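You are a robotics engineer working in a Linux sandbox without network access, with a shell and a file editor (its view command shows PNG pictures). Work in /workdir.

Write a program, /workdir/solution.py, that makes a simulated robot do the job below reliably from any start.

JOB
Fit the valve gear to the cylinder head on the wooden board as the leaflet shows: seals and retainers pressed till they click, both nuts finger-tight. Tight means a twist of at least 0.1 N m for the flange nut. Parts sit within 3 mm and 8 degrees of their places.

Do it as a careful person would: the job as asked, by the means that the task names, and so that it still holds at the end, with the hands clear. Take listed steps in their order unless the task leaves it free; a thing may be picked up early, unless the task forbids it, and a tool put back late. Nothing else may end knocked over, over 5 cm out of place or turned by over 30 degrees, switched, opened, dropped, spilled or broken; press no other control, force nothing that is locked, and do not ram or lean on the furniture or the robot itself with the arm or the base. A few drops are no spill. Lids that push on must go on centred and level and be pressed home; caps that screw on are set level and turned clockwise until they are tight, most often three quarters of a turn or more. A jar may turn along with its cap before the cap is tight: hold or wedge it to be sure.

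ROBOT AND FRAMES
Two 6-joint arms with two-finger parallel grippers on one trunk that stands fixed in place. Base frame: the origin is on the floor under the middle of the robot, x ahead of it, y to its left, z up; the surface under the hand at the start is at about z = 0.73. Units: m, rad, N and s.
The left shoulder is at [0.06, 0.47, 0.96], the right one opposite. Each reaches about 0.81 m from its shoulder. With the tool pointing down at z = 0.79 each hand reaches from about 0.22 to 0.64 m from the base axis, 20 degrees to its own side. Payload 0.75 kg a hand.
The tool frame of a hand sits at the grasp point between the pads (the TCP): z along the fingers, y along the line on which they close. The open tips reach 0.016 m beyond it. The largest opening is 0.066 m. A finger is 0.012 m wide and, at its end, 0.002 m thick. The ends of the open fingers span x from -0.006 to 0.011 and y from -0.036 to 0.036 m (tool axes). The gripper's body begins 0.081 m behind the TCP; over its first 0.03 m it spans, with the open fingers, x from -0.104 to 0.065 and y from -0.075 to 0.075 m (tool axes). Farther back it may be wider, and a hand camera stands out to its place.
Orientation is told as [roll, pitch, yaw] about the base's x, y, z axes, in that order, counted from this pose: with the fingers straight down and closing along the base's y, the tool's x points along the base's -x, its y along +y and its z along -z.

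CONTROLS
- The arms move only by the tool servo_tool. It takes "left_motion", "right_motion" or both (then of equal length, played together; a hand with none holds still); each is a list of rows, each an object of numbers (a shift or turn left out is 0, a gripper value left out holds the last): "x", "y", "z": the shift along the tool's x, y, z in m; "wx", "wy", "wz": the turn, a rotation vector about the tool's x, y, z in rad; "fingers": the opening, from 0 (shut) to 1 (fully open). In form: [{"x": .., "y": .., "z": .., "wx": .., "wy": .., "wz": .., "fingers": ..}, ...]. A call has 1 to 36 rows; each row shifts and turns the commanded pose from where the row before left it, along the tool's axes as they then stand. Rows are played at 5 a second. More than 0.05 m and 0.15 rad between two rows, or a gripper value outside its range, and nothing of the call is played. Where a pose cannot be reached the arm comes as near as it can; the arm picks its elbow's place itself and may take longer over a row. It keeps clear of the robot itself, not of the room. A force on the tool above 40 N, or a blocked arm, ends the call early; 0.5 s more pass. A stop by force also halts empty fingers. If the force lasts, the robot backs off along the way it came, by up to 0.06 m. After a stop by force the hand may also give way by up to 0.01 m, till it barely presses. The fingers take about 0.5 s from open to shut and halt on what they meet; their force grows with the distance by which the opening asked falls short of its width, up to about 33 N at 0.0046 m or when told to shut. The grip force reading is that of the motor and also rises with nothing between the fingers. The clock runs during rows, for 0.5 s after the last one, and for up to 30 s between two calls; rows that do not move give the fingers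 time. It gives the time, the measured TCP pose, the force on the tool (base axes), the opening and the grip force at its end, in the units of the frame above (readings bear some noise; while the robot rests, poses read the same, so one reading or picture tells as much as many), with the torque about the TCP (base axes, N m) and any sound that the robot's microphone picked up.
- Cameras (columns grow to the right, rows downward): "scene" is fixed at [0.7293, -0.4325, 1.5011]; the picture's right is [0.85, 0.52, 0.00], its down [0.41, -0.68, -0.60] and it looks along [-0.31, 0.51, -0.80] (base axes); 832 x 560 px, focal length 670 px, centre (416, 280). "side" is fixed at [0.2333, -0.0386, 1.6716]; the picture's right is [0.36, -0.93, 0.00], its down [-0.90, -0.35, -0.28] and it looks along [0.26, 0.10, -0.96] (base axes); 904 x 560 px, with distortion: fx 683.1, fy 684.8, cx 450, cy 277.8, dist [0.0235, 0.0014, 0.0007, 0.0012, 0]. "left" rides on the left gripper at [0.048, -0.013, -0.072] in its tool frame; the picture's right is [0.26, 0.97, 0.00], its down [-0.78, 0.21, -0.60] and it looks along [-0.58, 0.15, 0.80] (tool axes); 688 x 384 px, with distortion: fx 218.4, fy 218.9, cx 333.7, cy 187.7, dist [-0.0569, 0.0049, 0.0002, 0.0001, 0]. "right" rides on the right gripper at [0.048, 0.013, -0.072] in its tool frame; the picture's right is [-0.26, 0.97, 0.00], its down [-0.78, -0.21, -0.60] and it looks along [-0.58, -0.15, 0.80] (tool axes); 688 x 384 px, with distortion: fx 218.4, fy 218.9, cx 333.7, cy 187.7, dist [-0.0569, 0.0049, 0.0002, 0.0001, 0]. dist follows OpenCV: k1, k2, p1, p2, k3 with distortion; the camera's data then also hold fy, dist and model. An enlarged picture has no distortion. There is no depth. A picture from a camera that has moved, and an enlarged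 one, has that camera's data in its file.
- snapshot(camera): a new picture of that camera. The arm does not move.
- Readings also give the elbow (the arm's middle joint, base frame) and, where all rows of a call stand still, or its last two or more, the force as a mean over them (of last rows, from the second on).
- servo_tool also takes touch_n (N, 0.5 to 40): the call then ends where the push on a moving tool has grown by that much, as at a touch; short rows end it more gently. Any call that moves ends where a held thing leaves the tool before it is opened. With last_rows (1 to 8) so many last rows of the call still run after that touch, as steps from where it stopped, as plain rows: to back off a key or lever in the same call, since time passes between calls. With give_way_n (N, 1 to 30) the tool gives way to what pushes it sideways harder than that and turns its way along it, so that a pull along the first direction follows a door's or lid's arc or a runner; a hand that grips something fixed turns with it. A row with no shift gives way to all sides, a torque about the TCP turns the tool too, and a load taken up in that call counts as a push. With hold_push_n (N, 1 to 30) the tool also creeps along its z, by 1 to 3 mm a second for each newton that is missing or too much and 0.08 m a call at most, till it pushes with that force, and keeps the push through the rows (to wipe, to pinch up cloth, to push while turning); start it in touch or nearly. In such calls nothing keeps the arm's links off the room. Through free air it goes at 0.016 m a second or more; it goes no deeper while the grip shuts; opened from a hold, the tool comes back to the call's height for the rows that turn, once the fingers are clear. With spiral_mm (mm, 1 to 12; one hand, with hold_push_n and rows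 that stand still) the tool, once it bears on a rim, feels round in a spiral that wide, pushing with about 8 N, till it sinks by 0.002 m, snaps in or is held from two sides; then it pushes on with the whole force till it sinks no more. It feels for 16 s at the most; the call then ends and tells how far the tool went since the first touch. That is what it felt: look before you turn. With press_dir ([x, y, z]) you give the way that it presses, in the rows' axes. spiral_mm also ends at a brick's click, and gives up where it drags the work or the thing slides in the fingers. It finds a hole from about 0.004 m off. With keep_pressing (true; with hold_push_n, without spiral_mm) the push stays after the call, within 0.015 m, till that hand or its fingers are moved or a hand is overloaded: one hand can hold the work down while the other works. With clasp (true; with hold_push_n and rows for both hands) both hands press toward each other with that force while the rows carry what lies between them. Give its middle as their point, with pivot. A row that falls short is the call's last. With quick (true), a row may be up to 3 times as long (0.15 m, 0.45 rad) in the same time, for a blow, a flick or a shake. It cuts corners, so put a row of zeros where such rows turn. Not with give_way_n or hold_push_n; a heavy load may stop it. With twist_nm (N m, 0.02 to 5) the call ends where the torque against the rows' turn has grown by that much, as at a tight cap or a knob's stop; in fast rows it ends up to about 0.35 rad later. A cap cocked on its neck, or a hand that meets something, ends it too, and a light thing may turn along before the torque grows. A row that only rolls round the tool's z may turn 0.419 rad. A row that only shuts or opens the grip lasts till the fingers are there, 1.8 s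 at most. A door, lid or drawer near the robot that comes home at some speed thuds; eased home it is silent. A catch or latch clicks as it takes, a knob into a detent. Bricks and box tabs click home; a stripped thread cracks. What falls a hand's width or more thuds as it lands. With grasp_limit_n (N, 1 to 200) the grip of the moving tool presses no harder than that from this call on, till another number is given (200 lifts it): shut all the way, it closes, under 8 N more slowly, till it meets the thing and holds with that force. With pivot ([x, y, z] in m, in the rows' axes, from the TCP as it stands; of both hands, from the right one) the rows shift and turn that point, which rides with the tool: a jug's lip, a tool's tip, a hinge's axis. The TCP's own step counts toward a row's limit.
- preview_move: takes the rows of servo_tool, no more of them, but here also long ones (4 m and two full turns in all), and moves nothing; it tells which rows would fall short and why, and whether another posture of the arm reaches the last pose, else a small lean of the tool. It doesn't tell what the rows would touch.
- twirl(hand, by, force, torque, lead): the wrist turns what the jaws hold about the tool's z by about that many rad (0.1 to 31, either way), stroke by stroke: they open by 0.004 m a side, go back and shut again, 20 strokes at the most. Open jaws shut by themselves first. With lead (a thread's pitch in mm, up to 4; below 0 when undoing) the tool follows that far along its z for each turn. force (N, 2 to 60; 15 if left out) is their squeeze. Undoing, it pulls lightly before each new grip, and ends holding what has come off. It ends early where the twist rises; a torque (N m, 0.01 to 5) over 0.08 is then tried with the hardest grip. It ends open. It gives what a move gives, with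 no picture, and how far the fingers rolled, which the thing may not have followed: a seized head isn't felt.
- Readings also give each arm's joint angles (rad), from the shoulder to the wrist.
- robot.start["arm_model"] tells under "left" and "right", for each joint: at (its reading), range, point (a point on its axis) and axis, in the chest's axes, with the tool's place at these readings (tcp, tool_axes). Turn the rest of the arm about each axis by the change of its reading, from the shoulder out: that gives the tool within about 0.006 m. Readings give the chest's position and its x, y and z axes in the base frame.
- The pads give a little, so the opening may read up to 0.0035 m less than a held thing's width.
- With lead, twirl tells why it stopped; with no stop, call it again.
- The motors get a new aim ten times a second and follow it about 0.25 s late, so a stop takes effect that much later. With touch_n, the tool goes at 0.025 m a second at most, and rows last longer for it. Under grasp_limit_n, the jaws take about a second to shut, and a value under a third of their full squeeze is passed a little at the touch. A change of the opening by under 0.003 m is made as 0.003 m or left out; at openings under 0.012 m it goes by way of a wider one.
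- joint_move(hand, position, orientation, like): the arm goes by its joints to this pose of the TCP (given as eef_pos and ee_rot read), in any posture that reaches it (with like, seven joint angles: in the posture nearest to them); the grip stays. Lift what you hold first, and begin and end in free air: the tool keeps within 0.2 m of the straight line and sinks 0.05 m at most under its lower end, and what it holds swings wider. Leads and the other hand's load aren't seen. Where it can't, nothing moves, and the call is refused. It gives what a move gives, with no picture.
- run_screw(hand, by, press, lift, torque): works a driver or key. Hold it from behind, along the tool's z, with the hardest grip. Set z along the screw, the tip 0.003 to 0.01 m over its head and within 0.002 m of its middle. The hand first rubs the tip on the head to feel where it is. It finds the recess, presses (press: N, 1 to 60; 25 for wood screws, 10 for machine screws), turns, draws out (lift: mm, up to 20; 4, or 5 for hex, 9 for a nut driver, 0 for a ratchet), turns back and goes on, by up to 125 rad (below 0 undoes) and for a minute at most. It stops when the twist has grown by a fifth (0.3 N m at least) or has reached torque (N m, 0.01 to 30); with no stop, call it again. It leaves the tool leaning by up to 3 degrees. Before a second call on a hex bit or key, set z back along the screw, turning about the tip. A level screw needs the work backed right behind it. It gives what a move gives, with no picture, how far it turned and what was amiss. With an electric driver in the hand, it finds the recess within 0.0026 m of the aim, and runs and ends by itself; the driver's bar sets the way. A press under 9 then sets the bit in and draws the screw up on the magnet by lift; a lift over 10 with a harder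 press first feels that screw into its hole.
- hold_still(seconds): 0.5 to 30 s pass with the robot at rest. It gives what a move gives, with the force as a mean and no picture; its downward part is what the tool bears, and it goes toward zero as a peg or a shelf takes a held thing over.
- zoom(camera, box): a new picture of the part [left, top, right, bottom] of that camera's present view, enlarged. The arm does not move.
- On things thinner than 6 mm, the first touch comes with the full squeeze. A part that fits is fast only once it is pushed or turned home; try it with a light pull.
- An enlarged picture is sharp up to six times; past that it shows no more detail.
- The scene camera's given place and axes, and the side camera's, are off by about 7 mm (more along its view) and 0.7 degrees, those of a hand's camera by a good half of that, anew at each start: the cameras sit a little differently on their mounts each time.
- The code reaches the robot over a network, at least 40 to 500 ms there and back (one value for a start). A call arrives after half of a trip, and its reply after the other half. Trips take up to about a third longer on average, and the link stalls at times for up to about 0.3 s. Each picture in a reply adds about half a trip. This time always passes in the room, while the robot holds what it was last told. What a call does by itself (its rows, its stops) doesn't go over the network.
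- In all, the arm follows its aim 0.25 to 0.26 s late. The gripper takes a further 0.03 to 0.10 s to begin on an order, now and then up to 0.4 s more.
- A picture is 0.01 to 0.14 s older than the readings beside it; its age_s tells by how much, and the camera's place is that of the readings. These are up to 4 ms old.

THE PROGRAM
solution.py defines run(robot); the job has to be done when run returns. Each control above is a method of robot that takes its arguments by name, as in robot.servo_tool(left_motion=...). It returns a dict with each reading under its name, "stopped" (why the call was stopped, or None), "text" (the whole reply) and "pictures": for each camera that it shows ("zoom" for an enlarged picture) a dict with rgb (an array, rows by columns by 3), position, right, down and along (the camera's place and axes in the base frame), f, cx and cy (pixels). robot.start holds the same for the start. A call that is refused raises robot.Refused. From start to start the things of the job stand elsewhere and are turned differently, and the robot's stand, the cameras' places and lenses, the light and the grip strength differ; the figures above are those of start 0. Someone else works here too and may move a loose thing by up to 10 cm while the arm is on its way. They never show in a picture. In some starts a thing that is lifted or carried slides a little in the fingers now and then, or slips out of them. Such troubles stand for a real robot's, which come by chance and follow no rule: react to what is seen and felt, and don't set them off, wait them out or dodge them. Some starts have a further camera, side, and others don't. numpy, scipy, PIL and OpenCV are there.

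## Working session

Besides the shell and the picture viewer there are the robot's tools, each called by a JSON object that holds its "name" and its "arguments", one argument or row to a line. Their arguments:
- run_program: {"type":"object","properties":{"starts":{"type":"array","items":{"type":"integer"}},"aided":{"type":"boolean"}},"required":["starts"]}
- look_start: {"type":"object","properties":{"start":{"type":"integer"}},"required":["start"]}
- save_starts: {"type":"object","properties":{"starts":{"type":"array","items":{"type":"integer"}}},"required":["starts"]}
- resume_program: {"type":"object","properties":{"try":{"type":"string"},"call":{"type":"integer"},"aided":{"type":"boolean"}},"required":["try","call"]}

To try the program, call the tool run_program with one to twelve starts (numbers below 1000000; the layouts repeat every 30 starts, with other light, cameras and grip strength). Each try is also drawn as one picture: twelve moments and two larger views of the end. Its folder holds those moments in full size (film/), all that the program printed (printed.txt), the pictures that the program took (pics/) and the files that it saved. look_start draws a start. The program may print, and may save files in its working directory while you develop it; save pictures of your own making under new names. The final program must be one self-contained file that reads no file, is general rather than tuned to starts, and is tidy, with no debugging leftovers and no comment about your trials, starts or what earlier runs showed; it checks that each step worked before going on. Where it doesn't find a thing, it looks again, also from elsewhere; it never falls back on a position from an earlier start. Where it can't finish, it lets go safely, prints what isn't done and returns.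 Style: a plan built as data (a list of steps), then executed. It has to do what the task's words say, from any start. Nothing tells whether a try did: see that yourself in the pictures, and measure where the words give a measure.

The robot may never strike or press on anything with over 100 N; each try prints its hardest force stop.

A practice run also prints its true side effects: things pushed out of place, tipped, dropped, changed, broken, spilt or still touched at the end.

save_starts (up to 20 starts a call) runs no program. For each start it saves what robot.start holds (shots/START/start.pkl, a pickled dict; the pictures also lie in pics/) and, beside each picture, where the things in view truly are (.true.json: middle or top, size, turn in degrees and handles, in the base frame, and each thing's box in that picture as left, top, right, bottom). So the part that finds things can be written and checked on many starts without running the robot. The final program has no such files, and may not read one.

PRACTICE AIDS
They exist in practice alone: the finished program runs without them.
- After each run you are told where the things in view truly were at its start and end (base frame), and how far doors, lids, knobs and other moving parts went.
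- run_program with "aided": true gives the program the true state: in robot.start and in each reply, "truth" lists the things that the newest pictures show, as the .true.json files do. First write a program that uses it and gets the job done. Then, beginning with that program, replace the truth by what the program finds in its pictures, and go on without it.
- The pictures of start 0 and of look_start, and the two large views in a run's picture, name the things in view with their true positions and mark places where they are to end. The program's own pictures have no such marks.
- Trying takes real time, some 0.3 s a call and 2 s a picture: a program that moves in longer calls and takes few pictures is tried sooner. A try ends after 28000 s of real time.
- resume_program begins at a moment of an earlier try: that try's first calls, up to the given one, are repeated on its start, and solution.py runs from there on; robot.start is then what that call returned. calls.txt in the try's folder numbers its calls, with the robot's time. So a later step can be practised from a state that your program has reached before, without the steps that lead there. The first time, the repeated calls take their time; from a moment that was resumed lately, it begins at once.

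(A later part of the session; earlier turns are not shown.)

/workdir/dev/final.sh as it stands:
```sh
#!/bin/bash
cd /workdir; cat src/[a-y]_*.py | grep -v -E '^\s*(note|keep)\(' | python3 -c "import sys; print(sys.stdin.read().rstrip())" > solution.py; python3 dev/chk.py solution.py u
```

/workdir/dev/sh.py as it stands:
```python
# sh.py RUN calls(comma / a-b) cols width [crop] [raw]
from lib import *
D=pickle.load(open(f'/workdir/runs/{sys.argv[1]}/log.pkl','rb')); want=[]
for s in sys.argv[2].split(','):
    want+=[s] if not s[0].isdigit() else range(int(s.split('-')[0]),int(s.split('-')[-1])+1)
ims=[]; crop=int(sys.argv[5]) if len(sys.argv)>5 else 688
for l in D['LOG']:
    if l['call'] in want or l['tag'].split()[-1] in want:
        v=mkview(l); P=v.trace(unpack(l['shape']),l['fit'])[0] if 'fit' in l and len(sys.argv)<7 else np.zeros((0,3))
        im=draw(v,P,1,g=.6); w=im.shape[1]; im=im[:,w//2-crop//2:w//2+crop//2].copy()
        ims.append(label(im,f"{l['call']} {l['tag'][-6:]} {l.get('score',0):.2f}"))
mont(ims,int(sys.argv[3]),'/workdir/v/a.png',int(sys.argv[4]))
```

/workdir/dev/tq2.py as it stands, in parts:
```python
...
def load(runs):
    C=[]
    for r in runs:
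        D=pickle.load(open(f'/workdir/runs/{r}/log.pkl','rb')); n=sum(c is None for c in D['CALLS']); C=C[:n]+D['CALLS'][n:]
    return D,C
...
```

{"name": "run_program", "arguments": {
  "starts": [4003,59,25,29]
}}

```text
start 4003: the program ran to its end; ended at 1912 s after 1215 calls; force stops 0; side effects: none; picture: runs/040_start4003/film.png
truly, at the start (base frame, m): spring seat middle [0.479, 0.127, 0.752], turned -90.0 degrees; inner valve spring middle [0.536, 0.127, 0.759], turned -90.0 degrees; outer valve spring middle [0.536, 0.18, 0.759], turned -90.0 degrees; spring seat middle [0.479, -0.097, 0.752], turned -90.0 degrees; inner valve spring middle [0.536, -0.097, 0.759], turned -90.0 degrees; outer valve spring middle [0.536, -0.15, 0.759], turned -90.0 degrees; rocker carrier middle [0.595, -0.168, 0.751], turned -90.0 degrees; stem seal middle [0.479, 0.175, 0.748], turned -90.0 degrees; spring retainer middle [0.597, 0.123, 0.748], turned -90.0 degrees; flange nut middle [0.479, 0.22, 0.748], turned -90.0 degrees; stem seal middle [0.479, -0.145, 0.748], turned -90.0 degrees; spring retainer middle [0.597, -0.093, 0.748], turned -90.0 degrees; flange nut middle [0.479, -0.19, 0.748], turned -90.0 degrees; float bowl middle [0.482, -0.27, 0.752], turned -90.0 degrees; jet baffle middle [0.467, -0.34, 0.735], turned -90.0 degrees; bowl nut middle [0.527, -0.335, 0.737], turned -90.0 degrees
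truly, at the end (base frame, m): spring seat middle [0.567, 0.016, 0.8], turned -142.0 degrees; inner valve spring middle [0.567, 0.016, 0.817], turned -122.0 degrees; outer valve spring middle [0.566, 0.017, 0.817], turned -121.0 degrees; spring seat middle [0.519, 0.015, 0.8], turned -120.0 degrees; inner valve spring middle [0.52, 0.016, 0.817], turned -112.0 degrees; outer valve spring middle [0.521, 0.016, 0.817], turned -99.0 degrees; rocker carrier middle [0.543, 0.014, 0.847], turned -90.0 degrees; stem seal middle [0.567, 0.015, 0.814], turned -171.0 degrees; spring retainer middle [0.567, 0.015, 0.835], turned -88.0 degrees; flange nut middle [0.543, 0.047, 0.862], turned -138.0 degrees; stem seal middle [0.519, 0.015, 0.814], turned -27.0 degrees; spring retainer middle [0.519, 0.015, 0.835], turned -113.0 degrees; flange nut middle [0.543, -0.017, 0.862], turned -63.0 degrees; jet baffle middle [0.467, -0.34, 0.735], turned -90.0 degrees; float bowl middle [0.482, -0.27, 0.752], turned -90.0 degrees; bowl nut middle [0.527, -0.335, 0.737], turned -90.0 degrees
DONE

start 59: the program ran to its end; ended at 2284 s after 1288 calls; force stops 0; side effects: none; picture: runs/040_start59/film.png
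truly, at the start (base frame, m): spring seat middle [0.479, 0.127, 0.752], turned -90.0 degrees; inner valve spring middle [0.536, 0.127, 0.759], turned -90.0 degrees; outer valve spring middle [0.536, 0.18, 0.759], turned -90.0 degrees; spring seat middle [0.479, -0.097, 0.752], turned -90.0 degrees; inner valve spring middle [0.536, -0.097, 0.759], turned -90.0 degrees; outer valve spring middle [0.536, -0.15, 0.759], turned -90.0 degrees; rocker carrier middle [0.595, -0.168, 0.751], turned -90.0 degrees; stem seal middle [0.479, 0.175, 0.748], turned -90.0 degrees; spring retainer middle [0.597, 0.123, 0.748], turned -90.0 degrees; flange nut middle [0.479, 0.22, 0.748], turned -90.0 degrees; stem seal middle [0.479, -0.145, 0.748], turned -90.0 degrees; spring retainer middle [0.597, -0.093, 0.748], turned -90.0 degrees; flange nut middle [0.479, -0.19, 0.748], turned -90.0 degrees; float bowl middle [0.482, -0.27, 0.752], turned -90.0 degrees; lapped cylinder head middle [0.541, 0.016, 0.806], turned -90.0 degrees; parts board middle [0.539, 0.015, 0.742], turned -90.0 degrees
truly, at the end (base frame, m): spring seat middle [0.564, 0.013, 0.8], turned -40.0 degrees; inner valve spring middle [0.564, 0.013, 0.817], turned -80.0 degrees; outer valve spring middle [0.563, 0.013, 0.817], turned -110.0 degrees; spring seat middle [0.517, 0.013, 0.8], turned -129.0 degrees; inner valve spring middle [0.517, 0.013, 0.817], turned -112.0 degrees; outer valve spring middle [0.518, 0.012, 0.817], turned -112.0 degrees; rocker carrier middle [0.54, 0.012, 0.847], turned -90.0 degrees; stem seal middle [0.565, 0.013, 0.814], turned -172.0 degrees; spring retainer middle [0.565, 0.013, 0.835], turned -87.0 degrees; flange nut middle [0.541, 0.045, 0.862], turned -80.0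 degrees; stem seal middle [0.517, 0.013, 0.814], turned -36.0 degrees; spring retainer middle [0.517, 0.013, 0.835], turned -123.0 degrees; flange nut middle [0.541, -0.019, 0.862], turned -123.0 degrees; jet baffle middle [0.467, -0.34, 0.735], turned -90.0 degrees; float bowl middle [0.482, -0.27, 0.752], turned -90.0 degrees; bowl nut middle [0.527, -0.335, 0.737], turned -90.0 degrees
DONE

start 25: the program ran to its end; ended at 2425 s after 1262 calls; force stops 0; side effects: none; picture: runs/040_start25/film.png
truly, at the start (base frame, m): spring seat middle [0.479, 0.127, 0.752], turned -90.0 degrees; inner valve spring middle [0.536, 0.127, 0.759], turned -90.0 degrees; outer valve spring middle [0.536, 0.18, 0.759], turned -90.0 degrees; spring seat middle [0.479, -0.097, 0.752], turned -90.0 degrees; inner valve spring middle [0.536, -0.097, 0.759], turned -90.0 degrees; outer valve spring middle [0.536, -0.15, 0.759], turned -90.0 degrees; rocker carrier middle [0.595, -0.168, 0.751], turned -90.0 degrees; stem seal middle [0.479, 0.175, 0.748], turned -90.0 degrees; spring retainer middle [0.597, 0.123, 0.748], turned -90.0 degrees; flange nut middle [0.479, 0.22, 0.748], turned -90.0 degrees; stem seal middle [0.479, -0.145, 0.748], turned -90.0 degrees; spring retainer middle [0.597, -0.093, 0.748], turned -90.0 degrees; flange nut middle [0.479, -0.19, 0.748], turned -90.0 degrees; lapped cylinder head middle [0.541, 0.016, 0.806], turned -90.0 degrees; float bowl middle [0.482, -0.27, 0.752], turned -90.0 degrees; parts board middle [0.539, 0.015, 0.742], turned -90.0 degrees
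truly, at the end (base frame, m): spring seat middle [0.564, 0.013, 0.8], turned -134.0 degrees; inner valve spring middle [0.564, 0.013, 0.817], turned -125.0 degrees; outer valve spring middle [0.564, 0.014, 0.817], turned -171.0 degrees; spring seat middle [0.517, 0.013, 0.8], turned -128.0 degrees; inner valve spring middle [0.517, 0.014, 0.817], turned -110.0 degrees; outer valve spring middle [0.518, 0.014, 0.817], turned -100.0 degrees; rocker carrier middle [0.54, 0.012, 0.847], turned -91.0 degrees; stem seal middle [0.565, 0.012, 0.814], turned -174.0 degrees; spring retainer middle [0.565, 0.012, 0.835], turned -90.0 degrees; flange nut middle [0.541, 0.044, 0.862], turned -139.0 degrees; stem seal middle [0.517, 0.013, 0.814], turned -30.0 degrees; spring retainer middle [0.517, 0.013, 0.835], turned -120.0 degrees; flange nut middle [0.54, -0.02, 0.862], turned -61.0 degrees; jet baffle middle [0.467, -0.34, 0.735], turned -90.0 degrees; float bowl middle [0.482, -0.27, 0.752], turned -90.0 degrees; bowl nut middle [0.527, -0.335, 0.737], turned -90.0 degrees
fit rocker carrier 1 of 1: the right arm was stopped: stopped in row 6 (right hand): the held thing left the tool; the commanded pose is now the measured one
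fit rocker carrier 1 of 1: the right arm was stopped: stopped in row 3 (right hand): the held thing left the tool; the commanded pose is now the measured one
DONE

start 29: the program ran to its end; ended at 2578 s after 1372 calls; force stops 0; side effects: none; picture: runs/040_start29/film.png
truly, at the start (base frame, m): spring seat middle [0.479, 0.127, 0.752], turned -90.0 degrees; inner valve spring middle [0.536, 0.127, 0.759], turned -90.0 degrees; outer valve spring middle [0.536, 0.18, 0.759], turned -90.0 degrees; spring seat middle [0.479, -0.097, 0.752], turned -90.0 degrees; inner valve spring middle [0.536, -0.097, 0.759], turned -90.0 degrees; outer valve spring middle [0.536, -0.15, 0.759], turned -90.0 degrees; rocker carrier middle [0.595, -0.168, 0.751], turned -90.0 degrees; stem seal middle [0.479, 0.175, 0.748], turned -90.0 degrees; spring retainer middle [0.597, 0.123, 0.748], turned -90.0 degrees; flange nut middle [0.479, 0.22, 0.748], turned -90.0 degrees; stem seal middle [0.479, -0.145, 0.748], turned -90.0 degrees; spring retainer middle [0.597, -0.093, 0.748], turned -90.0 degrees; flange nut middle [0.479, -0.19, 0.748], turned -90.0 degrees; float bowl middle [0.482, -0.27, 0.752], turned -90.0 degrees; lapped cylinder head middle [0.54, 0.016, 0.806], turned -90.0 degrees; jet baffle middle [0.467, -0.34, 0.735], turned -90.0 degrees
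truly, at the end (base frame, m): spring seat middle [0.566, 0.014, 0.8], turned -43.0 degrees; inner valve spring middle [0.565, 0.014, 0.817], turned -110.0 degrees; outer valve spring middle [0.564, 0.014, 0.817], turned -115.0 degrees; spring seat middle [0.519, 0.014, 0.8], turned -125.0 degrees; inner valve spring middle [0.519, 0.014, 0.817], turned -105.0 degrees; outer valve spring middle [0.519, 0.014, 0.817], turned -105.0 degrees; rocker carrier middle [0.542, 0.013, 0.847], turned -89.0 degrees; stem seal middle [0.566, 0.014, 0.814], turned -168.0 degrees; spring retainer middle [0.566, 0.014, 0.835], turned -99.0 degrees; flange nut middle [0.542, 0.046, 0.862], turned -85.0 degrees; stem seal middle [0.518, 0.013, 0.814], turned -32.0 degrees; spring retainer middle [0.518, 0.013, 0.835], turned -123.0 degrees; flange nut middle [0.543, -0.018, 0.862], turned -123.0 degrees; jet baffle middle [0.467, -0.34, 0.735], turned -90.0 degrees; float bowl middle [0.482, -0.27, 0.752], turned -90.0 degrees; bowl nut middle [0.527, -0.335, 0.737], turned -90.0 degrees
DONE
```

```bash
cd /workdir; for r in runs/029_start{13,25,22} runs/040*; do echo $r down-ok $(grep -c "down True" $r/notes.txt) down-fail $(grep -c "down False" $r/notes.txt) cal $(grep " cal " $r/notes.txt | awk '{print $NF}' | tail -1); done; grep -A45 "MARK 13" runs/040_start25/notes.txt | grep -v hover | cut -c1-170; for r in runs/040*; do echo $r; grep -E "MARK| down " $r/notes.txt | grep -B1 "down False" | grep -v '^--' | cut -c1-100; done
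```

```text
runs/029_start13 down-ok 13 down-fail 2 cal 2.3
runs/029_start25 down-ok 18 down-fail 1 cal 1.7
runs/029_start22 down-ok 13 down-fail 4 cal 2.5
runs/040_start25 down-ok 13 down-fail 1 cal 1.8
runs/040_start29 down-ok 13 down-fail 7 cal 2.9
runs/040_start4003 down-ok 13 down-fail 1 cal 2.3
runs/040_start59 down-ok 13 down-fail 0 cal 2.8
 535 MARK 13 fit rocker carrier 1 of 1
 535 choose rocker carrier (0.0, 0.0) [(4.9, 'r', 40), (6.8, 'r', 35)]
 537 see 0.75 0 [-0.5  0.5  0.6  3.7  0.4  2.1]
 539 see 0.74 0 [ 0.1 -0.   0.6  3.1 -1.4 -1.7]
 544   at [ 0.  -0.2  0.   1.8  2.6  5.5]
 546 hold 0.75 0.0178 [-6.9  0.4 34.9] [-0.6 -1.3 -0.1 -9.7  5.  -9.2]
 547 STOP stopped in row 6 (right hand): the held thing left the tool; the commanded pose is now the measured one
 547 TROUBLE the right arm was stopped: stopped in row 6 (right hand): the held thing left the tool; the commanded pose is now the measured one
 552 find head 0.73 [-0.1  0.3 -0.4  0.5 -1.  -0.6]
 562 parts [('roer', 598, -167, 742, np.float64(0.8))]
 562 choose rocker carrier (0.0, 0.0) [(7.9, 'r', 40), (8.3, 'r', 35)]
 566 see 0.81 0 [-0.4  0.8  0.4  4.1 -2.2 -1.4]
 568 see 0.76 0 [-0.  -0.2  0.6  3.7  0.5  3.6]
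 574   at [-0.2 -1.1  0.  -1.6  4.2 -1.9]
 576 hold 0.76 0.0178 [-6.6  0.7 35. ] [ -0.1  -0.8  -0.1 -14.6   1.1  -9.3]
 577 bring 1.7 90
 578 STOP stopped in row 3 (right hand): the held thing left the tool; the commanded pose is now the measured one
 578 TROUBLE the right arm was stopped: stopped in row 3 (right hand): the held thing left the tool; the commanded pose is now the measured one
 583 find head 0.73 [ 0.  -0.2  0.   0.4 -0.8 -0.2]
 585 head 0.69 [-0.1  0.2  0.2  0.7 -0.6 -0.3]
 586 on post 0.24 [-0.1  0.2 40.9] [-13.    0.6]
 587 on post 0.2 [-0.   0.2 45.8] [-6.7  0.5]
 588 on post 0.22 [-0.  -0.4 55.1] [-28.   -4.4]
 589 on post 0.27 [-1.3  4.2 63.7] [ -9.8 -44.2]
 590 on post 0.29 [-1.5  4.4 63.6] [ -4.5 -51.9]
 592 head 0.73 [-0.4 -0.4  0.1 -0.6 -0.4 -0.5]
 593 on post 0.25 [-0.9 -0.  41. ] [-1.1 21.5]
 594 on post 0.23 [ 1.  -0.1 48.4] [16.9 -4.7]
 595 on post 0.24 [ 0.   0.  53.3] [11.3 -3.5]
 596 on post 0.28 [-0.2 -0.1 60.5] [8.5 3.7]
 597 on post 0.28 [-0.3 -0.2 61.8] [-32.   10.4]
 607 parts [('roer', 597, -174, 742, np.float64(0.72))]
 607 choose rocker carrier (0.0, 0.0) [(9.3, 'r', 35), (10.8, 'r', 40)]
 611 see 0.78 0 [-0.   0.5  0.6  3.7 -1.9 -1.7]
 613 see 0.74 0 [-0.2  0.1  0.6  3.5 -0.9  1. ]
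 619   at [-0.3 -0.9 -0.6  4.2  4.9  3.1]
 621 hold 0.72 0.0178 [-9.3 -0.2 33.5] [ 0.1 -0.2 -0.   1.4  0.9 -3.5]
runs/040_start25
 270 MARK 7 fit inner spring 1 of 2
 304 down False [25.1  0.4 22.2] lag 1.9
runs/040_start29
 380 MARK 9 fit outer spring 1 of 2
 413 down False [25.3 -0.4 35.8] lag 6.4
 423 down False [23.7  0.1 36.1] lag 7.5
 432 down False [24.7 -1.5 35.5] lag 7.2
 445 down False [24.6 -0.6 35.9] lag 6.3
 454 down False [25.5 -0.9 36. ] lag 7.3
 566 MARK 12 fit retainer 2 of 2
 599 down False [-23.    0.4  35.9] lag 3.9
 610 down False [-23.2  -0.5  35.8] lag 8.2
runs/040_start4003
 381 MARK 10 fit outer spring 2 of 2
 412 down False [-22.9   1.2  36.1] lag 5.9
runs/040_start59
```

```bash
cd /workdir/dev; cat > t67.py <<'E'
from lib import *
np.set_printoptions(precision=4,suppress=True,linewidth=200)
for run,rng in(('040_start25',[*range(543,550),*range(574,580),*range(619,625)]),('025_start13',range(712,718)),('025_start8',range(432,438)),('040_start59',[])):
    D=pickle.load(open(f'/workdir/runs/{run}/log.pkl','rb')); C=D['CALLS']; print(run)
    for i in rng:
        n,kw,r=C[i-1]
        if n=='servo_tool':
            a='right' if 'right_motion' in kw else 'left'
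            print(i,len(kw[a+'_motion']),r['t'],np.array(r[a+'_eef_pos']),r[a+'_contact_force'],r[a+'_grip_width'],r[a+'_grip_force'],r.get('heard'),bool(r['stopped']))
E
python3 t67.py; python3 sh.py 040_start25 539,546,566,568,576,611,613,621,624 3 420 688; grep -h " hold " ../runs/040_start25/notes.txt | awk '{printf "%s ", $4}'; echo; grep -h " hold " ../runs/040_start59/notes.txt | awk '{printf "%s ", $4}'
```

```text
040_start25
543 1 1011.7 [ 0.5954 -0.1985  0.7684] [-17.0, -5.4, 4.3] 0.03 0.0 None False
544 1 1012.7 [ 0.5958 -0.1963  0.7652] [-17.2, -5.2, 5.7] 0.03 0.0 None False
545 2 1014.2 [ 0.5973 -0.1955  0.7655] [0.0, -0.5, 2.5] 0.0178 23.7 None False
547 6 1017.3 [ 0.5964 -0.1962  0.7868] [-12.5, -3.0, 0.4] 0.0 19.1 None True
548 2 1018.6 [ 0.5966 -0.1962  0.7871] [-11.1, -2.0, 1.7] 0.0 18.7 None False
549 2 1020.5 [ 0.5968 -0.1963  0.7871] [-4.4, -0.9, 1.3] 0.0241 0.0 None False
574 1 1079.2 [ 0.5963 -0.1983  0.7652] [-17.5, -5.6, 4.2] 0.03 0.0 None False
575 2 1081.1 [ 0.5979 -0.1967  0.7655] [-3.2, -0.7, 3.2] 0.0178 23.9 None False
577 6 1083.8 [ 0.596  -0.1978  0.7835] [17.8, 4.8, -8.5] 0.0178 24.2 None False
578 21 1085.8 [ 0.5973 -0.1973  0.8382] [0.2, 0.7, -0.3] 0.0 18.7 None True
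579 2 1087.1 [ 0.5972 -0.1973  0.8382] [-0.1, 0.2, 0.1] 0.0 18.9 None False
619 1 1168.7 [ 0.5933 -0.2028  0.7647] [-17.0, -5.2, 4.8] 0.03 0.1 None False
620 2 1170.2 [ 0.5938 -0.2024  0.7648] [-9.4, -3.7, 3.7] 0.0178 24.5 None False
622 6 1172.9 [ 0.5932 -0.2021  0.7838] [19.1, 5.9, -8.0] 0.0178 24.3 None False
623 21 1178.0 [ 0.541  -0.0138  0.9085] [19.1, 13.2, -1.4] 0.0178 23.9 None False
025_start13
712 1 1216.6 [ 0.594  -0.1941  0.7639] [-15.7, -6.4, 4.4] 0.0299 0.1 None False
713 2 1217.9 [ 0.5954 -0.1936  0.7639] [6.4, 0.1, 5.6] 0.0174 33.0 None False
715 6 1220.9 [ 0.5927 -0.1936  0.7855] [-12.4, -4.0, 1.1] 0.0 26.0 None True
716 2 1222.1 [ 0.5929 -0.1936  0.7858] [-10.9, -2.7, 0.3] 0.0 25.4 None False
717 2 1223.5 [ 0.5929 -0.1936  0.7859] [-13.3, -3.5, 1.1] 0.0241 0.0 None False
025_start8
432 1 762.7 [ 0.5301 -0.1396  0.7794] [-7.9, -8.8, 4.1] 0.0391 0.0 None False
433 2 764.0 [ 0.5307 -0.1397  0.7799] [-5.6, -4.2, 4.2] 0.026 28.2 None False
435 6 766.7 [ 0.5312 -0.1396  0.8005] [2.2, 2.4, -1.0] 0.0 21.7 None True
436 2 767.9 [ 0.5312 -0.1397  0.8005] [2.2, 2.7, 0.1] 0.0 20.9 None False
437 2 769.2 [ 0.5312 -0.1397  0.8005] [-0.6, -0.3, 0.2] 0.0331 0.0 None False
040_start59
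0.0263 0.0255 0.0255 0.0255 0.0255 0.0255 0.0115 0.0115 0.0115 0.0118 0.0118 0.0118 0.017 0.017 0.017 0.017 0.0174 0.0174 0.0174 0.0259 0.0259 0.0259 0.0259 0.0259 0.0259 0.0252 0.0252 0.0252 0.0252 0.0252 0.0252 0.0178 0.0178 0.0178 0.0178 0.0178 0.0133 0.0133 0.0133 0.0133 0.0133 0.0133 
0.0265 0.0265 0.0265 0.0253 0.0253 0.0253 0.0113 0.0113 0.0113 0.0117 0.0117 0.0117 0.017 0.017 0.017 0.017 0.017 0.017 0.0258 0.0258 0.0258 0.0258 0.0258 0.0258 0.0248 0.0246 0.0246 0.0248 0.0248 0.0248 0.0175 0.0175 0.0175 0.0131 0.0131 0.0131 0.0131 0.0131 0.0131 
```

View /workdir/v/a.png

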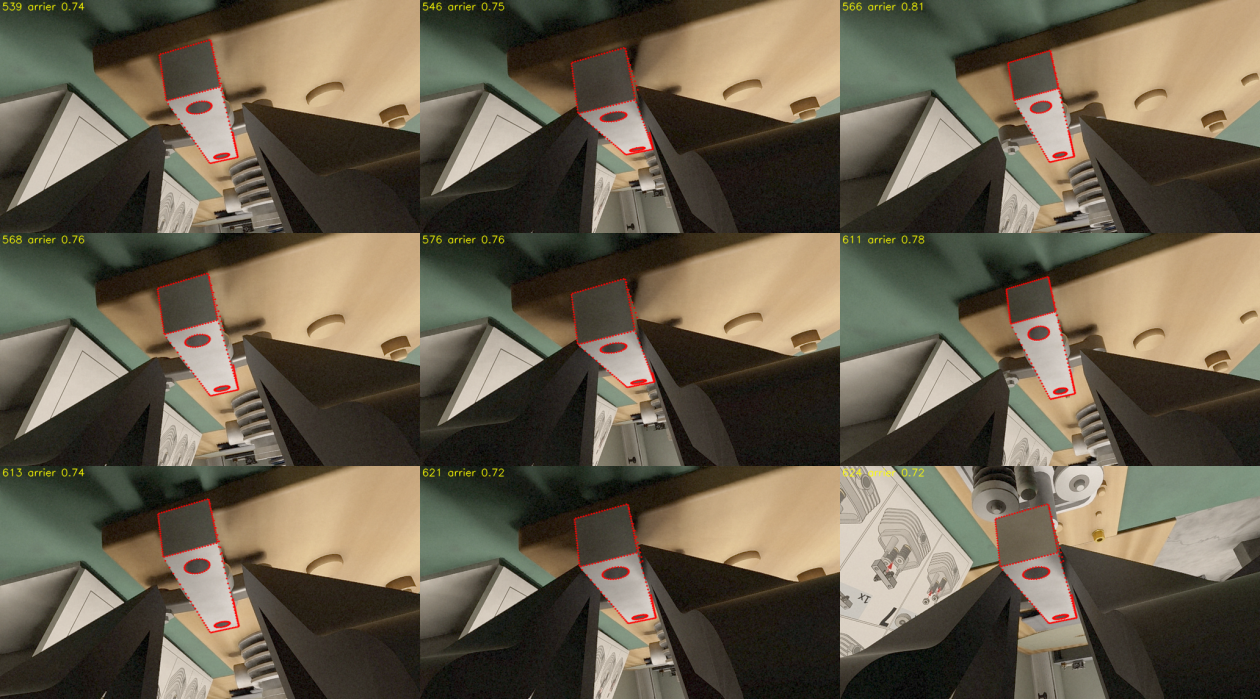

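```bash
cd /workdir; dev/final.sh; cp solution.py /tmp/final_041.py; rm -rf /tmp/src_041; cp -r src /tmp/src_041; wc -l solution.py; awk 'length>130{print FILENAME": "FNR": "length}' solution.py; grep -n -E "note\(|keep\(|open\(|pickle|BLOB|truth" solution.py; grep -n "#" solution.py | grep -v -- "-----" | cut -c1-150; python3 -c "
for n in (2054,31845,706,88338,5210,123471,9922,640403,18744,999997): print(n,n%30,end='; ')"
```

```text
unused globals ['run']
unused attrs ['field', 'misfits', 'run']
1693 solution.py
846:    tint: tuple         # how warm, how green and how bright it is
847:    width: float        # across the grip
848:    corner: float       # of the fingertips, above its foot
849:    release: float      # height of its foot above the deck where it is let go
850:    seated: float       # the same where it belongs
851:    stand: float = 0.0  # height of its foot above the board where it lies ready
852:    ahead: float = 2.0  # of its middle, before the corner of the fingertips
853:    entry: float = 46.0  # height of its post
854:    fullest: float = 1.6  # how much fuller than its tint it may look
855:    slide: float = 1.2  # how far above its release it may stick and still slide home by itself
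881:FLAT_SEAT = replace(SEAT, width=13.1, corner=1.6, ahead=1.0)  # off its peg, it can only be taken by its collar
899:TABLE_MIDDLE = np.array([0.53, 0, TABLE + BOARD + Head.HEIGHT * MM])  # at the height of the head's deck
912:    post: tuple = None       # where on the head it goes, once it has been picked up
913:    held: np.ndarray = None  # its pose in the frame of the tool that holds it
914:    source: np.ndarray = None  # the pose that it was picked up from
915:    clicks: int = 0          # how many clicks had been heard by then
1269:        if part is arm.load:  # the picture has told anew where the hand is
1500:            if apart(before, self.head_pose) > 0.015:  # its board may have taken the loose parts along
1611:            # The loose head follows the hand, so each stroke steers it back to where it stood.
2054 14; 31845 15; 706 16; 88338 18; 5210 20; 123471 21; 9922 22; 640403 23; 18744 24; 999997 7; 
```

{"name": "run_program", "arguments": {
  "starts": [2054,31845,706,88338,5210,123471,9922,640403,18744,999997]
}}

```text
start 2054: the program ran to its end; ended at 2114 s after 1284 calls; force stops 0; side effects: none; picture: runs/041_start2054/film.png
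truly, at the start (base frame, m): spring seat middle [0.479, 0.127, 0.752], turned -90.0 degrees; inner valve spring middle [0.536, 0.127, 0.759], turned -90.0 degrees; outer valve spring middle [0.536, 0.18, 0.759], turned -90.0 degrees; spring seat middle [0.479, -0.097, 0.752], turned -90.0 degrees; inner valve spring middle [0.536, -0.097, 0.759], turned -90.0 degrees; outer valve spring middle [0.536, -0.15, 0.759], turned -90.0 degrees; rocker carrier middle [0.595, -0.168, 0.751], turned -90.0 degrees; stem seal middle [0.479, 0.175, 0.748], turned -90.0 degrees; spring retainer middle [0.597, 0.123, 0.748], turned -90.0 degrees; flange nut middle [0.479, 0.22, 0.748], turned -90.0 degrees; stem seal middle [0.479, -0.145, 0.748], turned -90.0 degrees; spring retainer middle [0.597, -0.093, 0.748], turned -90.0 degrees; flange nut middle [0.479, -0.19, 0.748], turned -90.0 degrees; lapped cylinder head middle [0.541, 0.016, 0.806], turned -90.0 degrees; parts board middle [0.539, 0.015, 0.742], turned -90.0 degrees; float bowl middle [0.482, -0.27, 0.752], turned -90.0 degrees
truly, at the end (base frame, m): spring seat middle [0.566, 0.016, 0.8], turned -47.0 degrees; inner valve spring middle [0.566, 0.016, 0.817], turned -82.0 degrees; outer valve spring middle [0.519, 0.016, 0.817], turned -78.0 degrees; spring seat middle [0.519, 0.015, 0.8], turned -84.0 degrees; inner valve spring middle [0.519, 0.015, 0.817], turned -121.0 degrees; outer valve spring middle [0.565, 0.017, 0.817], turned -19.0 degrees; rocker carrier middle [0.543, 0.015, 0.847], turned -89.0 degrees; stem seal middle [0.566, 0.016, 0.814], turned -40.0 degrees; spring retainer middle [0.566, 0.016, 0.835], turned -93.0 degrees; flange nut middle [0.542, 0.047, 0.862], turned -85.0 degrees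; stem seal middle [0.518, 0.015, 0.814], turned -28.0 degrees; spring retainer middle [0.518, 0.015, 0.835], turned -124.0 degrees; flange nut middle [0.543, -0.017, 0.862], turned -64.0 degrees; jet baffle middle [0.467, -0.34, 0.735], turned -90.0 degrees; float bowl middle [0.482, -0.27, 0.752], turned -90.0 degrees; bowl nut middle [0.527, -0.335, 0.737], turned -90.0 degrees
fit outer spring 1 of 2: the left arm was stopped: stopped in row 4 (left hand): the held thing left the tool; the commanded pose is now the measured one
The valve gear is fitted.

start 31845: the program ran to its end; ended at 2226 s after 1218 calls; force stops 0; side effects: none; picture: runs/041_start31845/film.png
truly, at the start (base frame, m): spring seat middle [0.479, 0.127, 0.752], turned -90.0 degrees; inner valve spring middle [0.536, 0.127, 0.759], turned -90.0 degrees; outer valve spring middle [0.536, 0.18, 0.759], turned -90.0 degrees; spring seat middle [0.479, -0.097, 0.752], turned -90.0 degrees; inner valve spring middle [0.536, -0.097, 0.759], turned -90.0 degrees; outer valve spring middle [0.536, -0.15, 0.759], turned -90.0 degrees; rocker carrier middle [0.595, -0.168, 0.751], turned -90.0 degrees; stem seal middle [0.479, 0.175, 0.748], turned -90.0 degrees; spring retainer middle [0.597, 0.123, 0.748], turned -90.0 degrees; flange nut middle [0.479, 0.22, 0.748], turned -90.0 degrees; stem seal middle [0.479, -0.145, 0.748], turned -90.0 degrees; spring retainer middle [0.597, -0.093, 0.748], turned -90.0 degrees; flange nut middle [0.479, -0.19, 0.748], turned -90.0 degrees; lapped cylinder head middle [0.541, 0.016, 0.806], turned -90.0 degrees; parts board middle [0.539, 0.015, 0.742], turned -90.0 degrees; float bowl middle [0.482, -0.27, 0.752], turned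 -90.0 degrees
truly, at the end (base frame, m): spring seat middle [0.564, 0.014, 0.8], turned -48.0 degrees; inner valve spring middle [0.564, 0.015, 0.817], turned -84.0 degrees; outer valve spring middle [0.564, 0.016, 0.817], turned -48.0 degrees; spring seat middle [0.517, 0.014, 0.8], turned -180.0 degrees; inner valve spring middle [0.517, 0.014, 0.817], turned -110.0 degrees; outer valve spring middle [0.518, 0.015, 0.817], turned -177.0 degrees; rocker carrier middle [0.54, 0.014, 0.847], turned -90.0 degrees; stem seal middle [0.564, 0.014, 0.814], turned -176.0 degrees; spring retainer middle [0.564, 0.014, 0.835], turned -84.0 degrees; flange nut middle [0.54, 0.046, 0.862], turned -137.0 degrees; stem seal middle [0.516, 0.014, 0.814], turned -30.0 degrees; spring retainer middle [0.516, 0.014, 0.835], turned -124.0 degrees; flange nut middle [0.54, -0.018, 0.862], turned -55.0 degrees; jet baffle middle [0.467, -0.34, 0.735], turned -90.0 degrees; float bowl middle [0.482, -0.27, 0.752], turned -90.0 degrees; bowl nut middle [0.527, -0.335, 0.737], turned -90.0 degrees
The valve gear is fitted.

start 706: the program ran to its end; ended at 2104 s after 1283 calls; force stops 0; side effects: none; picture: runs/041_start706/film.png
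truly, at the start (base frame, m): spring seat middle [0.479, 0.127, 0.752], turned -90.0 degrees; inner valve spring middle [0.536, 0.127, 0.759], turned -90.0 degrees; outer valve spring middle [0.536, 0.18, 0.759], turned -90.0 degrees; spring seat middle [0.479, -0.097, 0.752], turned -90.0 degrees; inner valve spring middle [0.536, -0.097, 0.759], turned -90.0 degrees; outer valve spring middle [0.536, -0.15, 0.759], turned -90.0 degrees; rocker carrier middle [0.595, -0.168, 0.751], turned -90.0 degrees; stem seal middle [0.479, 0.175, 0.748], turned -90.0 degrees; spring retainer middle [0.597, 0.123, 0.748], turned -90.0 degrees; flange nut middle [0.479, 0.22, 0.748], turned -90.0 degrees; stem seal middle [0.479, -0.145, 0.748], turned -90.0 degrees; spring retainer middle [0.597, -0.093, 0.748], turned -90.0 degrees; flange nut middle [0.479, -0.19, 0.748], turned -90.0 degrees; float bowl middle [0.482, -0.27, 0.752], turned -90.0 degrees; jet baffle middle [0.467, -0.34, 0.735], turned -90.0 degrees; lapped cylinder head middle [0.541, 0.016, 0.806], turned -90.0 degrees
truly, at the end (base frame, m): spring seat middle [0.566, 0.012, 0.8], turned -50.0 degrees; inner valve spring middle [0.565, 0.012, 0.817], turned -85.0 degrees; outer valve spring middle [0.564, 0.012, 0.817], turned -39.0 degrees; spring seat middle [0.518, 0.013, 0.8], turned -122.0 degrees; inner valve spring middle [0.519, 0.013, 0.817], turned -106.0 degrees; outer valve spring middle [0.518, 0.013, 0.817], turned -106.0 degrees; rocker carrier middle [0.542, 0.011, 0.847], turned -92.0 degrees; stem seal middle [0.566, 0.011, 0.814], turned -175.0 degrees; spring retainer middle [0.566, 0.011, 0.835], turned -91.0 degrees; flange nut middle [0.543, 0.044, 0.862], turned -145.0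 degrees; stem seal middle [0.518, 0.013, 0.814], turned -32.0 degrees; spring retainer middle [0.518, 0.013, 0.835], turned -128.0 degrees; flange nut middle [0.541, -0.02, 0.862], turned -55.0 degrees; jet baffle middle [0.467, -0.34, 0.735], turned -90.0 degrees; float bowl middle [0.482, -0.27, 0.752], turned -90.0 degrees; bowl nut middle [0.527, -0.335, 0.737], turned -90.0 degrees
The valve gear is fitted.

start 88338: the program ran to its end; ended at 2314 s after 1240 calls; force stops 0; side effects: none; picture: runs/041_start88338/film.png
truly, at the start (base frame, m): spring seat middle [0.479, 0.127, 0.752], turned -90.0 degrees; inner valve spring middle [0.536, 0.127, 0.759], turned -90.0 degrees; outer valve spring middle [0.536, 0.18, 0.759], turned -90.0 degrees; spring seat middle [0.479, -0.097, 0.752], turned -90.0 degrees; inner valve spring middle [0.536, -0.097, 0.759], turned -90.0 degrees; outer valve spring middle [0.536, -0.15, 0.759], turned -90.0 degrees; rocker carrier middle [0.595, -0.168, 0.751], turned -90.0 degrees; stem seal middle [0.479, 0.175, 0.748], turned -90.0 degrees; spring retainer middle [0.597, 0.123, 0.748], turned -90.0 degrees; flange nut middle [0.479, 0.22, 0.748], turned -90.0 degrees; stem seal middle [0.479, -0.145, 0.748], turned -90.0 degrees; spring retainer middle [0.597, -0.093, 0.748], turned -90.0 degrees; flange nut middle [0.479, -0.19, 0.748], turned -90.0 degrees; float bowl middle [0.482, -0.27, 0.752], turned -90.0 degrees; lapped cylinder head middle [0.541, 0.016, 0.806], turned -90.0 degrees; jet baffle middle [0.467, -0.34, 0.735], turned -90.0 degrees
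truly, at the end (base frame, m): spring seat middle [0.566, 0.012, 0.8], turned -40.0 degrees; inner valve spring middle [0.565, 0.012, 0.817], turned -77.0 degrees; outer valve spring middle [0.564, 0.012, 0.817], turned -41.0 degrees; spring seat middle [0.518, 0.013, 0.8], turned -115.0 degrees; inner valve spring middle [0.518, 0.013, 0.817], turned -86.0 degrees; outer valve spring middle [0.519, 0.014, 0.817], turned -91.0 degrees; rocker carrier middle [0.542, 0.013, 0.847], turned -91.0 degrees; stem seal middle [0.566, 0.012, 0.814], turned -39.0 degrees; spring retainer middle [0.566, 0.012, 0.835], turned -94.0 degrees; flange nut middle [0.542, 0.044, 0.862], turned -84.0 degrees; stem seal middle [0.518, 0.012, 0.814], turned -30.0 degrees; spring retainer middle [0.518, 0.012, 0.835], turned -125.0 degrees; flange nut middle [0.542, -0.02, 0.862], turned -63.0 degrees; jet baffle middle [0.467, -0.34, 0.735], turned -90.0 degrees; float bowl middle [0.482, -0.27, 0.752], turned -90.0 degrees; bowl nut middle [0.527, -0.335, 0.737], turned -90.0 degrees
The valve gear is fitted.

start 5210: the program ran to its end; ended at 2032 s after 1205 calls; force stops 0; side effects: none; picture: runs/041_start5210/film.png
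truly, at the start (base frame, m): spring seat middle [0.479, 0.127, 0.752], turned -90.0 degrees; inner valve spring middle [0.536, 0.127, 0.759], turned -90.0 degrees; outer valve spring middle [0.536, 0.18, 0.759], turned -90.0 degrees; spring seat middle [0.479, -0.097, 0.752], turned -90.0 degrees; inner valve spring middle [0.536, -0.097, 0.759], turned -90.0 degrees; outer valve spring middle [0.536, -0.15, 0.759], turned -90.0 degrees; rocker carrier middle [0.595, -0.168, 0.751], turned -90.0 degrees; stem seal middle [0.479, 0.175, 0.748], turned -90.0 degrees; spring retainer middle [0.597, 0.123, 0.748], turned -90.0 degrees; flange nut middle [0.479, 0.22, 0.748], turned -90.0 degrees; stem seal middle [0.479, -0.145, 0.748], turned -90.0 degrees; spring retainer middle [0.597, -0.093, 0.748], turned -90.0 degrees; flange nut middle [0.479, -0.19, 0.748], turned -90.0 degrees; lapped cylinder head middle [0.541, 0.016, 0.806], turned -90.0 degrees; parts board middle [0.539, 0.015, 0.742], turned -90.0 degrees; float bowl middle [0.482, -0.27, 0.752], turned -90.0 degrees
truly, at the end (base frame, m): spring seat middle [0.565, 0.015, 0.8], turned -47.0 degrees; inner valve spring middle [0.565, 0.016, 0.817], turned -79.0 degrees; outer valve spring middle [0.565, 0.017, 0.817], turned -43.0 degrees; spring seat middle [0.518, 0.015, 0.8], turned -81.0 degrees; inner valve spring middle [0.518, 0.015, 0.817], turned -118.0 degrees; outer valve spring middle [0.519, 0.016, 0.817], turned -93.0 degrees; rocker carrier middle [0.541, 0.014, 0.847], turned -90.0 degrees; stem seal middle [0.566, 0.015, 0.814], turned -173.0 degrees; spring retainer middle [0.566, 0.015, 0.835], turned -60.0 degrees; flange nut middle [0.541, 0.047, 0.862], turned -141.0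 degrees; stem seal middle [0.518, 0.015, 0.814], turned -36.0 degrees; spring retainer middle [0.518, 0.015, 0.835], turned -117.0 degrees; flange nut middle [0.542, -0.017, 0.862], turned -63.0 degrees; jet baffle middle [0.467, -0.34, 0.735], turned -90.0 degrees; float bowl middle [0.482, -0.27, 0.752], turned -90.0 degrees; bowl nut middle [0.527, -0.335, 0.737], turned -90.0 degrees
The valve gear is fitted.

start 123471: the program ran to its end; ended at 1940 s after 1175 calls; force stops 0; side effects: none; picture: runs/041_start123471/film.png
truly, at the start (base frame, m): spring seat middle [0.479, 0.127, 0.752], turned -90.0 degrees; inner valve spring middle [0.536, 0.127, 0.759], turned -90.0 degrees; outer valve spring middle [0.536, 0.18, 0.759], turned -90.0 degrees; spring seat middle [0.479, -0.097, 0.752], turned -90.0 degrees; inner valve spring middle [0.536, -0.097, 0.759], turned -90.0 degrees; outer valve spring middle [0.536, -0.15, 0.759], turned -90.0 degrees; rocker carrier middle [0.595, -0.168, 0.751], turned -90.0 degrees; stem seal middle [0.479, 0.175, 0.748], turned -90.0 degrees; spring retainer middle [0.597, 0.123, 0.748], turned -90.0 degrees; flange nut middle [0.479, 0.22, 0.748], turned -90.0 degrees; stem seal middle [0.479, -0.145, 0.748], turned -90.0 degrees; spring retainer middle [0.597, -0.093, 0.748], turned -90.0 degrees; flange nut middle [0.479, -0.19, 0.748], turned -90.0 degrees; float bowl middle [0.482, -0.27, 0.752], turned -90.0 degrees; lapped cylinder head middle [0.54, 0.016, 0.806], turned -90.0 degrees; jet baffle middle [0.467, -0.34, 0.735], turned -90.0 degrees
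truly, at the end (base frame, m): spring seat middle [0.565, 0.014, 0.8], turned -41.0 degrees; inner valve spring middle [0.564, 0.015, 0.817], turned -94.0 degrees; outer valve spring middle [0.564, 0.015, 0.817], turned -107.0 degrees; spring seat middle [0.518, 0.014, 0.8], turned -120.0 degrees; inner valve spring middle [0.518, 0.014, 0.817], turned -109.0 degrees; outer valve spring middle [0.518, 0.014, 0.817], turned -98.0 degrees; rocker carrier middle [0.54, 0.013, 0.847], turned -89.0 degrees; stem seal middle [0.565, 0.014, 0.814], turned -172.0 degrees; spring retainer middle [0.565, 0.014, 0.835], turned -94.0 degrees; flange nut middle [0.541, 0.046, 0.862], turned -79.0 degrees; stem seal middle [0.517, 0.014, 0.814], turned -37.0 degrees; spring retainer middle [0.517, 0.014, 0.835], turned -108.0 degrees; flange nut middle [0.542, -0.018, 0.862], turned -62.0 degrees; jet baffle middle [0.467, -0.34, 0.735], turned -90.0 degrees; float bowl middle [0.482, -0.27, 0.752], turned -90.0 degrees; bowl nut middle [0.527, -0.335, 0.737], turned -90.0 degrees
The valve gear is fitted.

start 9922: the program ran to its end; ended at 2230 s after 1334 calls; force stops 0; side effects: none; picture: runs/041_start9922/film.png
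truly, at the start (base frame, m): spring seat middle [0.479, 0.127, 0.752], turned -90.0 degrees; inner valve spring middle [0.536, 0.127, 0.759], turned -90.0 degrees; outer valve spring middle [0.536, 0.18, 0.759], turned -90.0 degrees; spring seat middle [0.479, -0.097, 0.752], turned -90.0 degrees; inner valve spring middle [0.536, -0.097, 0.759], turned -90.0 degrees; outer valve spring middle [0.536, -0.15, 0.759], turned -90.0 degrees; rocker carrier middle [0.595, -0.168, 0.751], turned -90.0 degrees; stem seal middle [0.479, 0.175, 0.748], turned -90.0 degrees; spring retainer middle [0.597, 0.123, 0.748], turned -90.0 degrees; flange nut middle [0.479, 0.22, 0.748], turned -90.0 degrees; stem seal middle [0.479, -0.145, 0.748], turned -90.0 degrees; spring retainer middle [0.597, -0.093, 0.748], turned -90.0 degrees; flange nut middle [0.479, -0.19, 0.748], turned -90.0 degrees; lapped cylinder head middle [0.54, 0.016, 0.806], turned -90.0 degrees; float bowl middle [0.482, -0.27, 0.752], turned -90.0 degrees; parts board middle [0.539, 0.015, 0.742], turned -90.0 degrees
truly, at the end (base frame, m): spring seat middle [0.569, 0.011, 0.8], turned -159.0 degrees; inner valve spring middle [0.569, 0.012, 0.817], turned -128.0 degrees; outer valve spring middle [0.568, 0.012, 0.817], turned 180.0 degrees; spring seat middle [0.521, 0.013, 0.8], turned -131.0 degrees; inner valve spring middle [0.522, 0.014, 0.817], turned -114.0 degrees; outer valve spring middle [0.523, 0.014, 0.817], turned -109.0 degrees; rocker carrier middle [0.544, 0.013, 0.847], turned -93.0 degrees; stem seal middle [0.569, 0.012, 0.814], turned -169.0 degrees; spring retainer middle [0.569, 0.012, 0.835], turned -85.0 degrees; flange nut middle [0.546, 0.044, 0.862], turned -137.0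 degrees; stem seal middle [0.521, 0.013, 0.814], turned -47.0 degrees; spring retainer middle [0.521, 0.013, 0.835], turned -128.0 degrees; flange nut middle [0.543, -0.02, 0.862], turned -57.0 degrees; jet baffle middle [0.467, -0.34, 0.735], turned -90.0 degrees; float bowl middle [0.482, -0.27, 0.752], turned -90.0 degrees; bowl nut middle [0.527, -0.335, 0.737], turned -90.0 degrees
fit retainer 2 of 2: the right arm was stopped: stopped in row 5 (right hand): the held thing left the tool; the commanded pose is now the measured one
The valve gear is fitted.

start 640403: the program ran to its end; ended at 2686 s after 1331 calls; force stops 0; side effects: none; picture: runs/041_start640403/film.png
truly, at the start (base frame, m): spring seat middle [0.479, 0.127, 0.752], turned -90.0 degrees; inner valve spring middle [0.536, 0.127, 0.759], turned -90.0 degrees; outer valve spring middle [0.536, 0.18, 0.759], turned -90.0 degrees; spring seat middle [0.479, -0.097, 0.752], turned -90.0 degrees; inner valve spring middle [0.536, -0.097, 0.759], turned -90.0 degrees; outer valve spring middle [0.536, -0.15, 0.759], turned -90.0 degrees; rocker carrier middle [0.595, -0.168, 0.751], turned -90.0 degrees; stem seal middle [0.479, 0.175, 0.748], turned -90.0 degrees; spring retainer middle [0.597, 0.123, 0.748], turned -90.0 degrees; flange nut middle [0.479, 0.22, 0.748], turned -90.0 degrees; stem seal middle [0.479, -0.145, 0.748], turned -90.0 degrees; spring retainer middle [0.597, -0.093, 0.748], turned -90.0 degrees; flange nut middle [0.479, -0.19, 0.748], turned -90.0 degrees; lapped cylinder head middle [0.541, 0.016, 0.806], turned -90.0 degrees; float bowl middle [0.482, -0.27, 0.752], turned -90.0 degrees; parts board middle [0.539, 0.015, 0.742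], turned -90.0 degrees
truly, at the end (base frame, m): spring seat middle [0.569, 0.01, 0.8], turned -143.0 degrees; inner valve spring middle [0.569, 0.01, 0.817], turned -122.0 degrees; outer valve spring middle [0.569, 0.011, 0.817], turned -175.0 degrees; spring seat middle [0.521, 0.011, 0.8], turned -121.0 degrees; inner valve spring middle [0.521, 0.011, 0.817], turned -120.0 degrees; outer valve spring middle [0.522, 0.011, 0.817], turned -106.0 degrees; rocker carrier middle [0.545, 0.011, 0.847], turned -91.0 degrees; stem seal middle [0.568, 0.01, 0.814], turned -178.0 degrees; spring retainer middle [0.568, 0.01, 0.835], turned -94.0 degrees; flange nut middle [0.545, 0.042, 0.862], turned -141.0 degrees; stem seal middle [0.52, 0.011, 0.814], turned -32.0 degrees; spring retainer middle [0.52, 0.011, 0.835], turned -125.0 degrees; flange nut middle [0.544, -0.022, 0.862], turned -65.0 degrees; jet baffle middle [0.467, -0.34, 0.735], turned -90.0 degrees; float bowl middle [0.482, -0.27, 0.752], turned -90.0 degrees; bowl nut middle [0.527, -0.335, 0.737], turned -90.0 degrees
fit retainer 2 of 2: the right arm was stopped: stopped in row 5 (right hand): the held thing left the tool; the commanded pose is now the measured one
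The valve gear is fitted.

start 18744: the program ran to its end; ended at 2431 s after 1218 calls; force stops 0; side effects: none; picture: runs/041_start18744/film.png
truly, at the start (base frame, m): spring seat middle [0.479, 0.127, 0.752], turned -90.0 degrees; inner valve spring middle [0.536, 0.127, 0.759], turned -90.0 degrees; outer valve spring middle [0.536, 0.18, 0.759], turned -90.0 degrees; spring seat middle [0.479, -0.097, 0.752], turned -90.0 degrees; inner valve spring middle [0.536, -0.097, 0.759], turned -90.0 degrees; outer valve spring middle [0.536, -0.15, 0.759], turned -90.0 degrees; rocker carrier middle [0.595, -0.168, 0.751], turned -90.0 degrees; stem seal middle [0.479, 0.175, 0.748], turned -90.0 degrees; spring retainer middle [0.597, 0.123, 0.748], turned -90.0 degrees; flange nut middle [0.479, 0.22, 0.748], turned -90.0 degrees; stem seal middle [0.479, -0.145, 0.748], turned -90.0 degrees; spring retainer middle [0.597, -0.093, 0.748], turned -90.0 degrees; flange nut middle [0.479, -0.19, 0.748], turned -90.0 degrees; float bowl middle [0.482, -0.27, 0.752], turned -90.0 degrees; jet baffle middle [0.467, -0.34, 0.735], turned -90.0 degrees; lapped cylinder head middle [0.541, 0.016, 0.806], turned -90.0 degrees
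truly, at the end (base frame, m): spring seat middle [0.566, 0.015, 0.8], turned -42.0 degrees; inner valve spring middle [0.565, 0.015, 0.817], turned -72.0 degrees; outer valve spring middle [0.564, 0.016, 0.817], turned -109.0 degrees; spring seat middle [0.518, 0.015, 0.8], turned 179.0 degrees; inner valve spring middle [0.518, 0.015, 0.817], turned -116.0 degrees; outer valve spring middle [0.519, 0.016, 0.817], turned -174.0 degrees; rocker carrier middle [0.542, 0.014, 0.847], turned -90.0 degrees; stem seal middle [0.566, 0.015, 0.814], turned -160.0 degrees; spring retainer middle [0.566, 0.015, 0.835], turned -98.0 degrees; flange nut middle [0.542, 0.047, 0.862], turned -142.0 degrees; stem seal middle [0.518, 0.015, 0.814], turned -150.0 degrees; spring retainer middle [0.518, 0.015, 0.835], turned -125.0 degrees; flange nut middle [0.542, -0.017, 0.862], turned -117.0 degrees; jet baffle middle [0.467, -0.34, 0.735], turned -90.0 degrees; float bowl middle [0.482, -0.27, 0.752], turned -90.0 degrees; bowl nut middle [0.527, -0.335, 0.737], turned -90.0 degrees
The valve gear is fitted.

start 999997: the program ran to its end; ended at 2079 s after 1247 calls; force stops 0; side effects: none; picture: runs/041_start999997/film.png
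truly, at the start (base frame, m): spring seat middle [0.479, 0.127, 0.752], turned -90.0 degrees; inner valve spring middle [0.536, 0.127, 0.759], turned -90.0 degrees; outer valve spring middle [0.536, 0.18, 0.759], turned -90.0 degrees; spring seat middle [0.479, -0.097, 0.752], turned -90.0 degrees; inner valve spring middle [0.536, -0.097, 0.759], turned -90.0 degrees; outer valve spring middle [0.536, -0.15, 0.759], turned -90.0 degrees; rocker carrier middle [0.595, -0.168, 0.751], turned -90.0 degrees; stem seal middle [0.479, 0.175, 0.748], turned -90.0 degrees; spring retainer middle [0.597, 0.123, 0.748], turned -90.0 degrees; flange nut middle [0.479, 0.22, 0.748], turned -90.0 degrees; stem seal middle [0.479, -0.145, 0.748], turned -90.0 degrees; spring retainer middle [0.597, -0.093, 0.748], turned -90.0 degrees; flange nut middle [0.479, -0.19, 0.748], turned -90.0 degrees; lapped cylinder head middle [0.541, 0.016, 0.806], turned -90.0 degrees; parts board middle [0.539, 0.015, 0.742], turned -90.0 degrees; float bowl middle [0.482, -0.27, 0.752], turned -90.0 degrees
truly, at the end (base frame, m): spring seat middle [0.565, 0.017, 0.8], turned -47.0 degrees; inner valve spring middle [0.564, 0.017, 0.817], turned -80.0 degrees; outer valve spring middle [0.564, 0.018, 0.817], turned -35.0 degrees; spring seat middle [0.517, 0.016, 0.8], turned -124.0 degrees; inner valve spring middle [0.517, 0.016, 0.817], turned -123.0 degrees; outer valve spring middle [0.517, 0.015, 0.817], turned -171.0 degrees; rocker carrier middle [0.541, 0.017, 0.847], turned -88.0 degrees; stem seal middle [0.565, 0.017, 0.814], turned -41.0 degrees; spring retainer middle [0.565, 0.017, 0.835], turned -89.0 degrees; flange nut middle [0.54, 0.048, 0.862], turned -82.0 degrees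; stem seal middle [0.517, 0.015, 0.814], turned -157.0 degrees; spring retainer middle [0.517, 0.015, 0.835], turned -123.0 degrees; flange nut middle [0.542, -0.016, 0.862], turned -113.0 degrees; jet baffle middle [0.467, -0.34, 0.735], turned -90.0 degrees; float bowl middle [0.482, -0.27, 0.752], turned -90.0 degrees; bowl nut middle [0.527, -0.335, 0.737], turned -90.0 degrees
fit rocker carrier 1 of 1: the right arm was stopped: stopped in row 4 (right hand): the held thing left the tool; the commanded pose is now the measured one
fit rocker carrier 1 of 1: the rocker carrier is not in the fingers
The valve gear is fitted.
```

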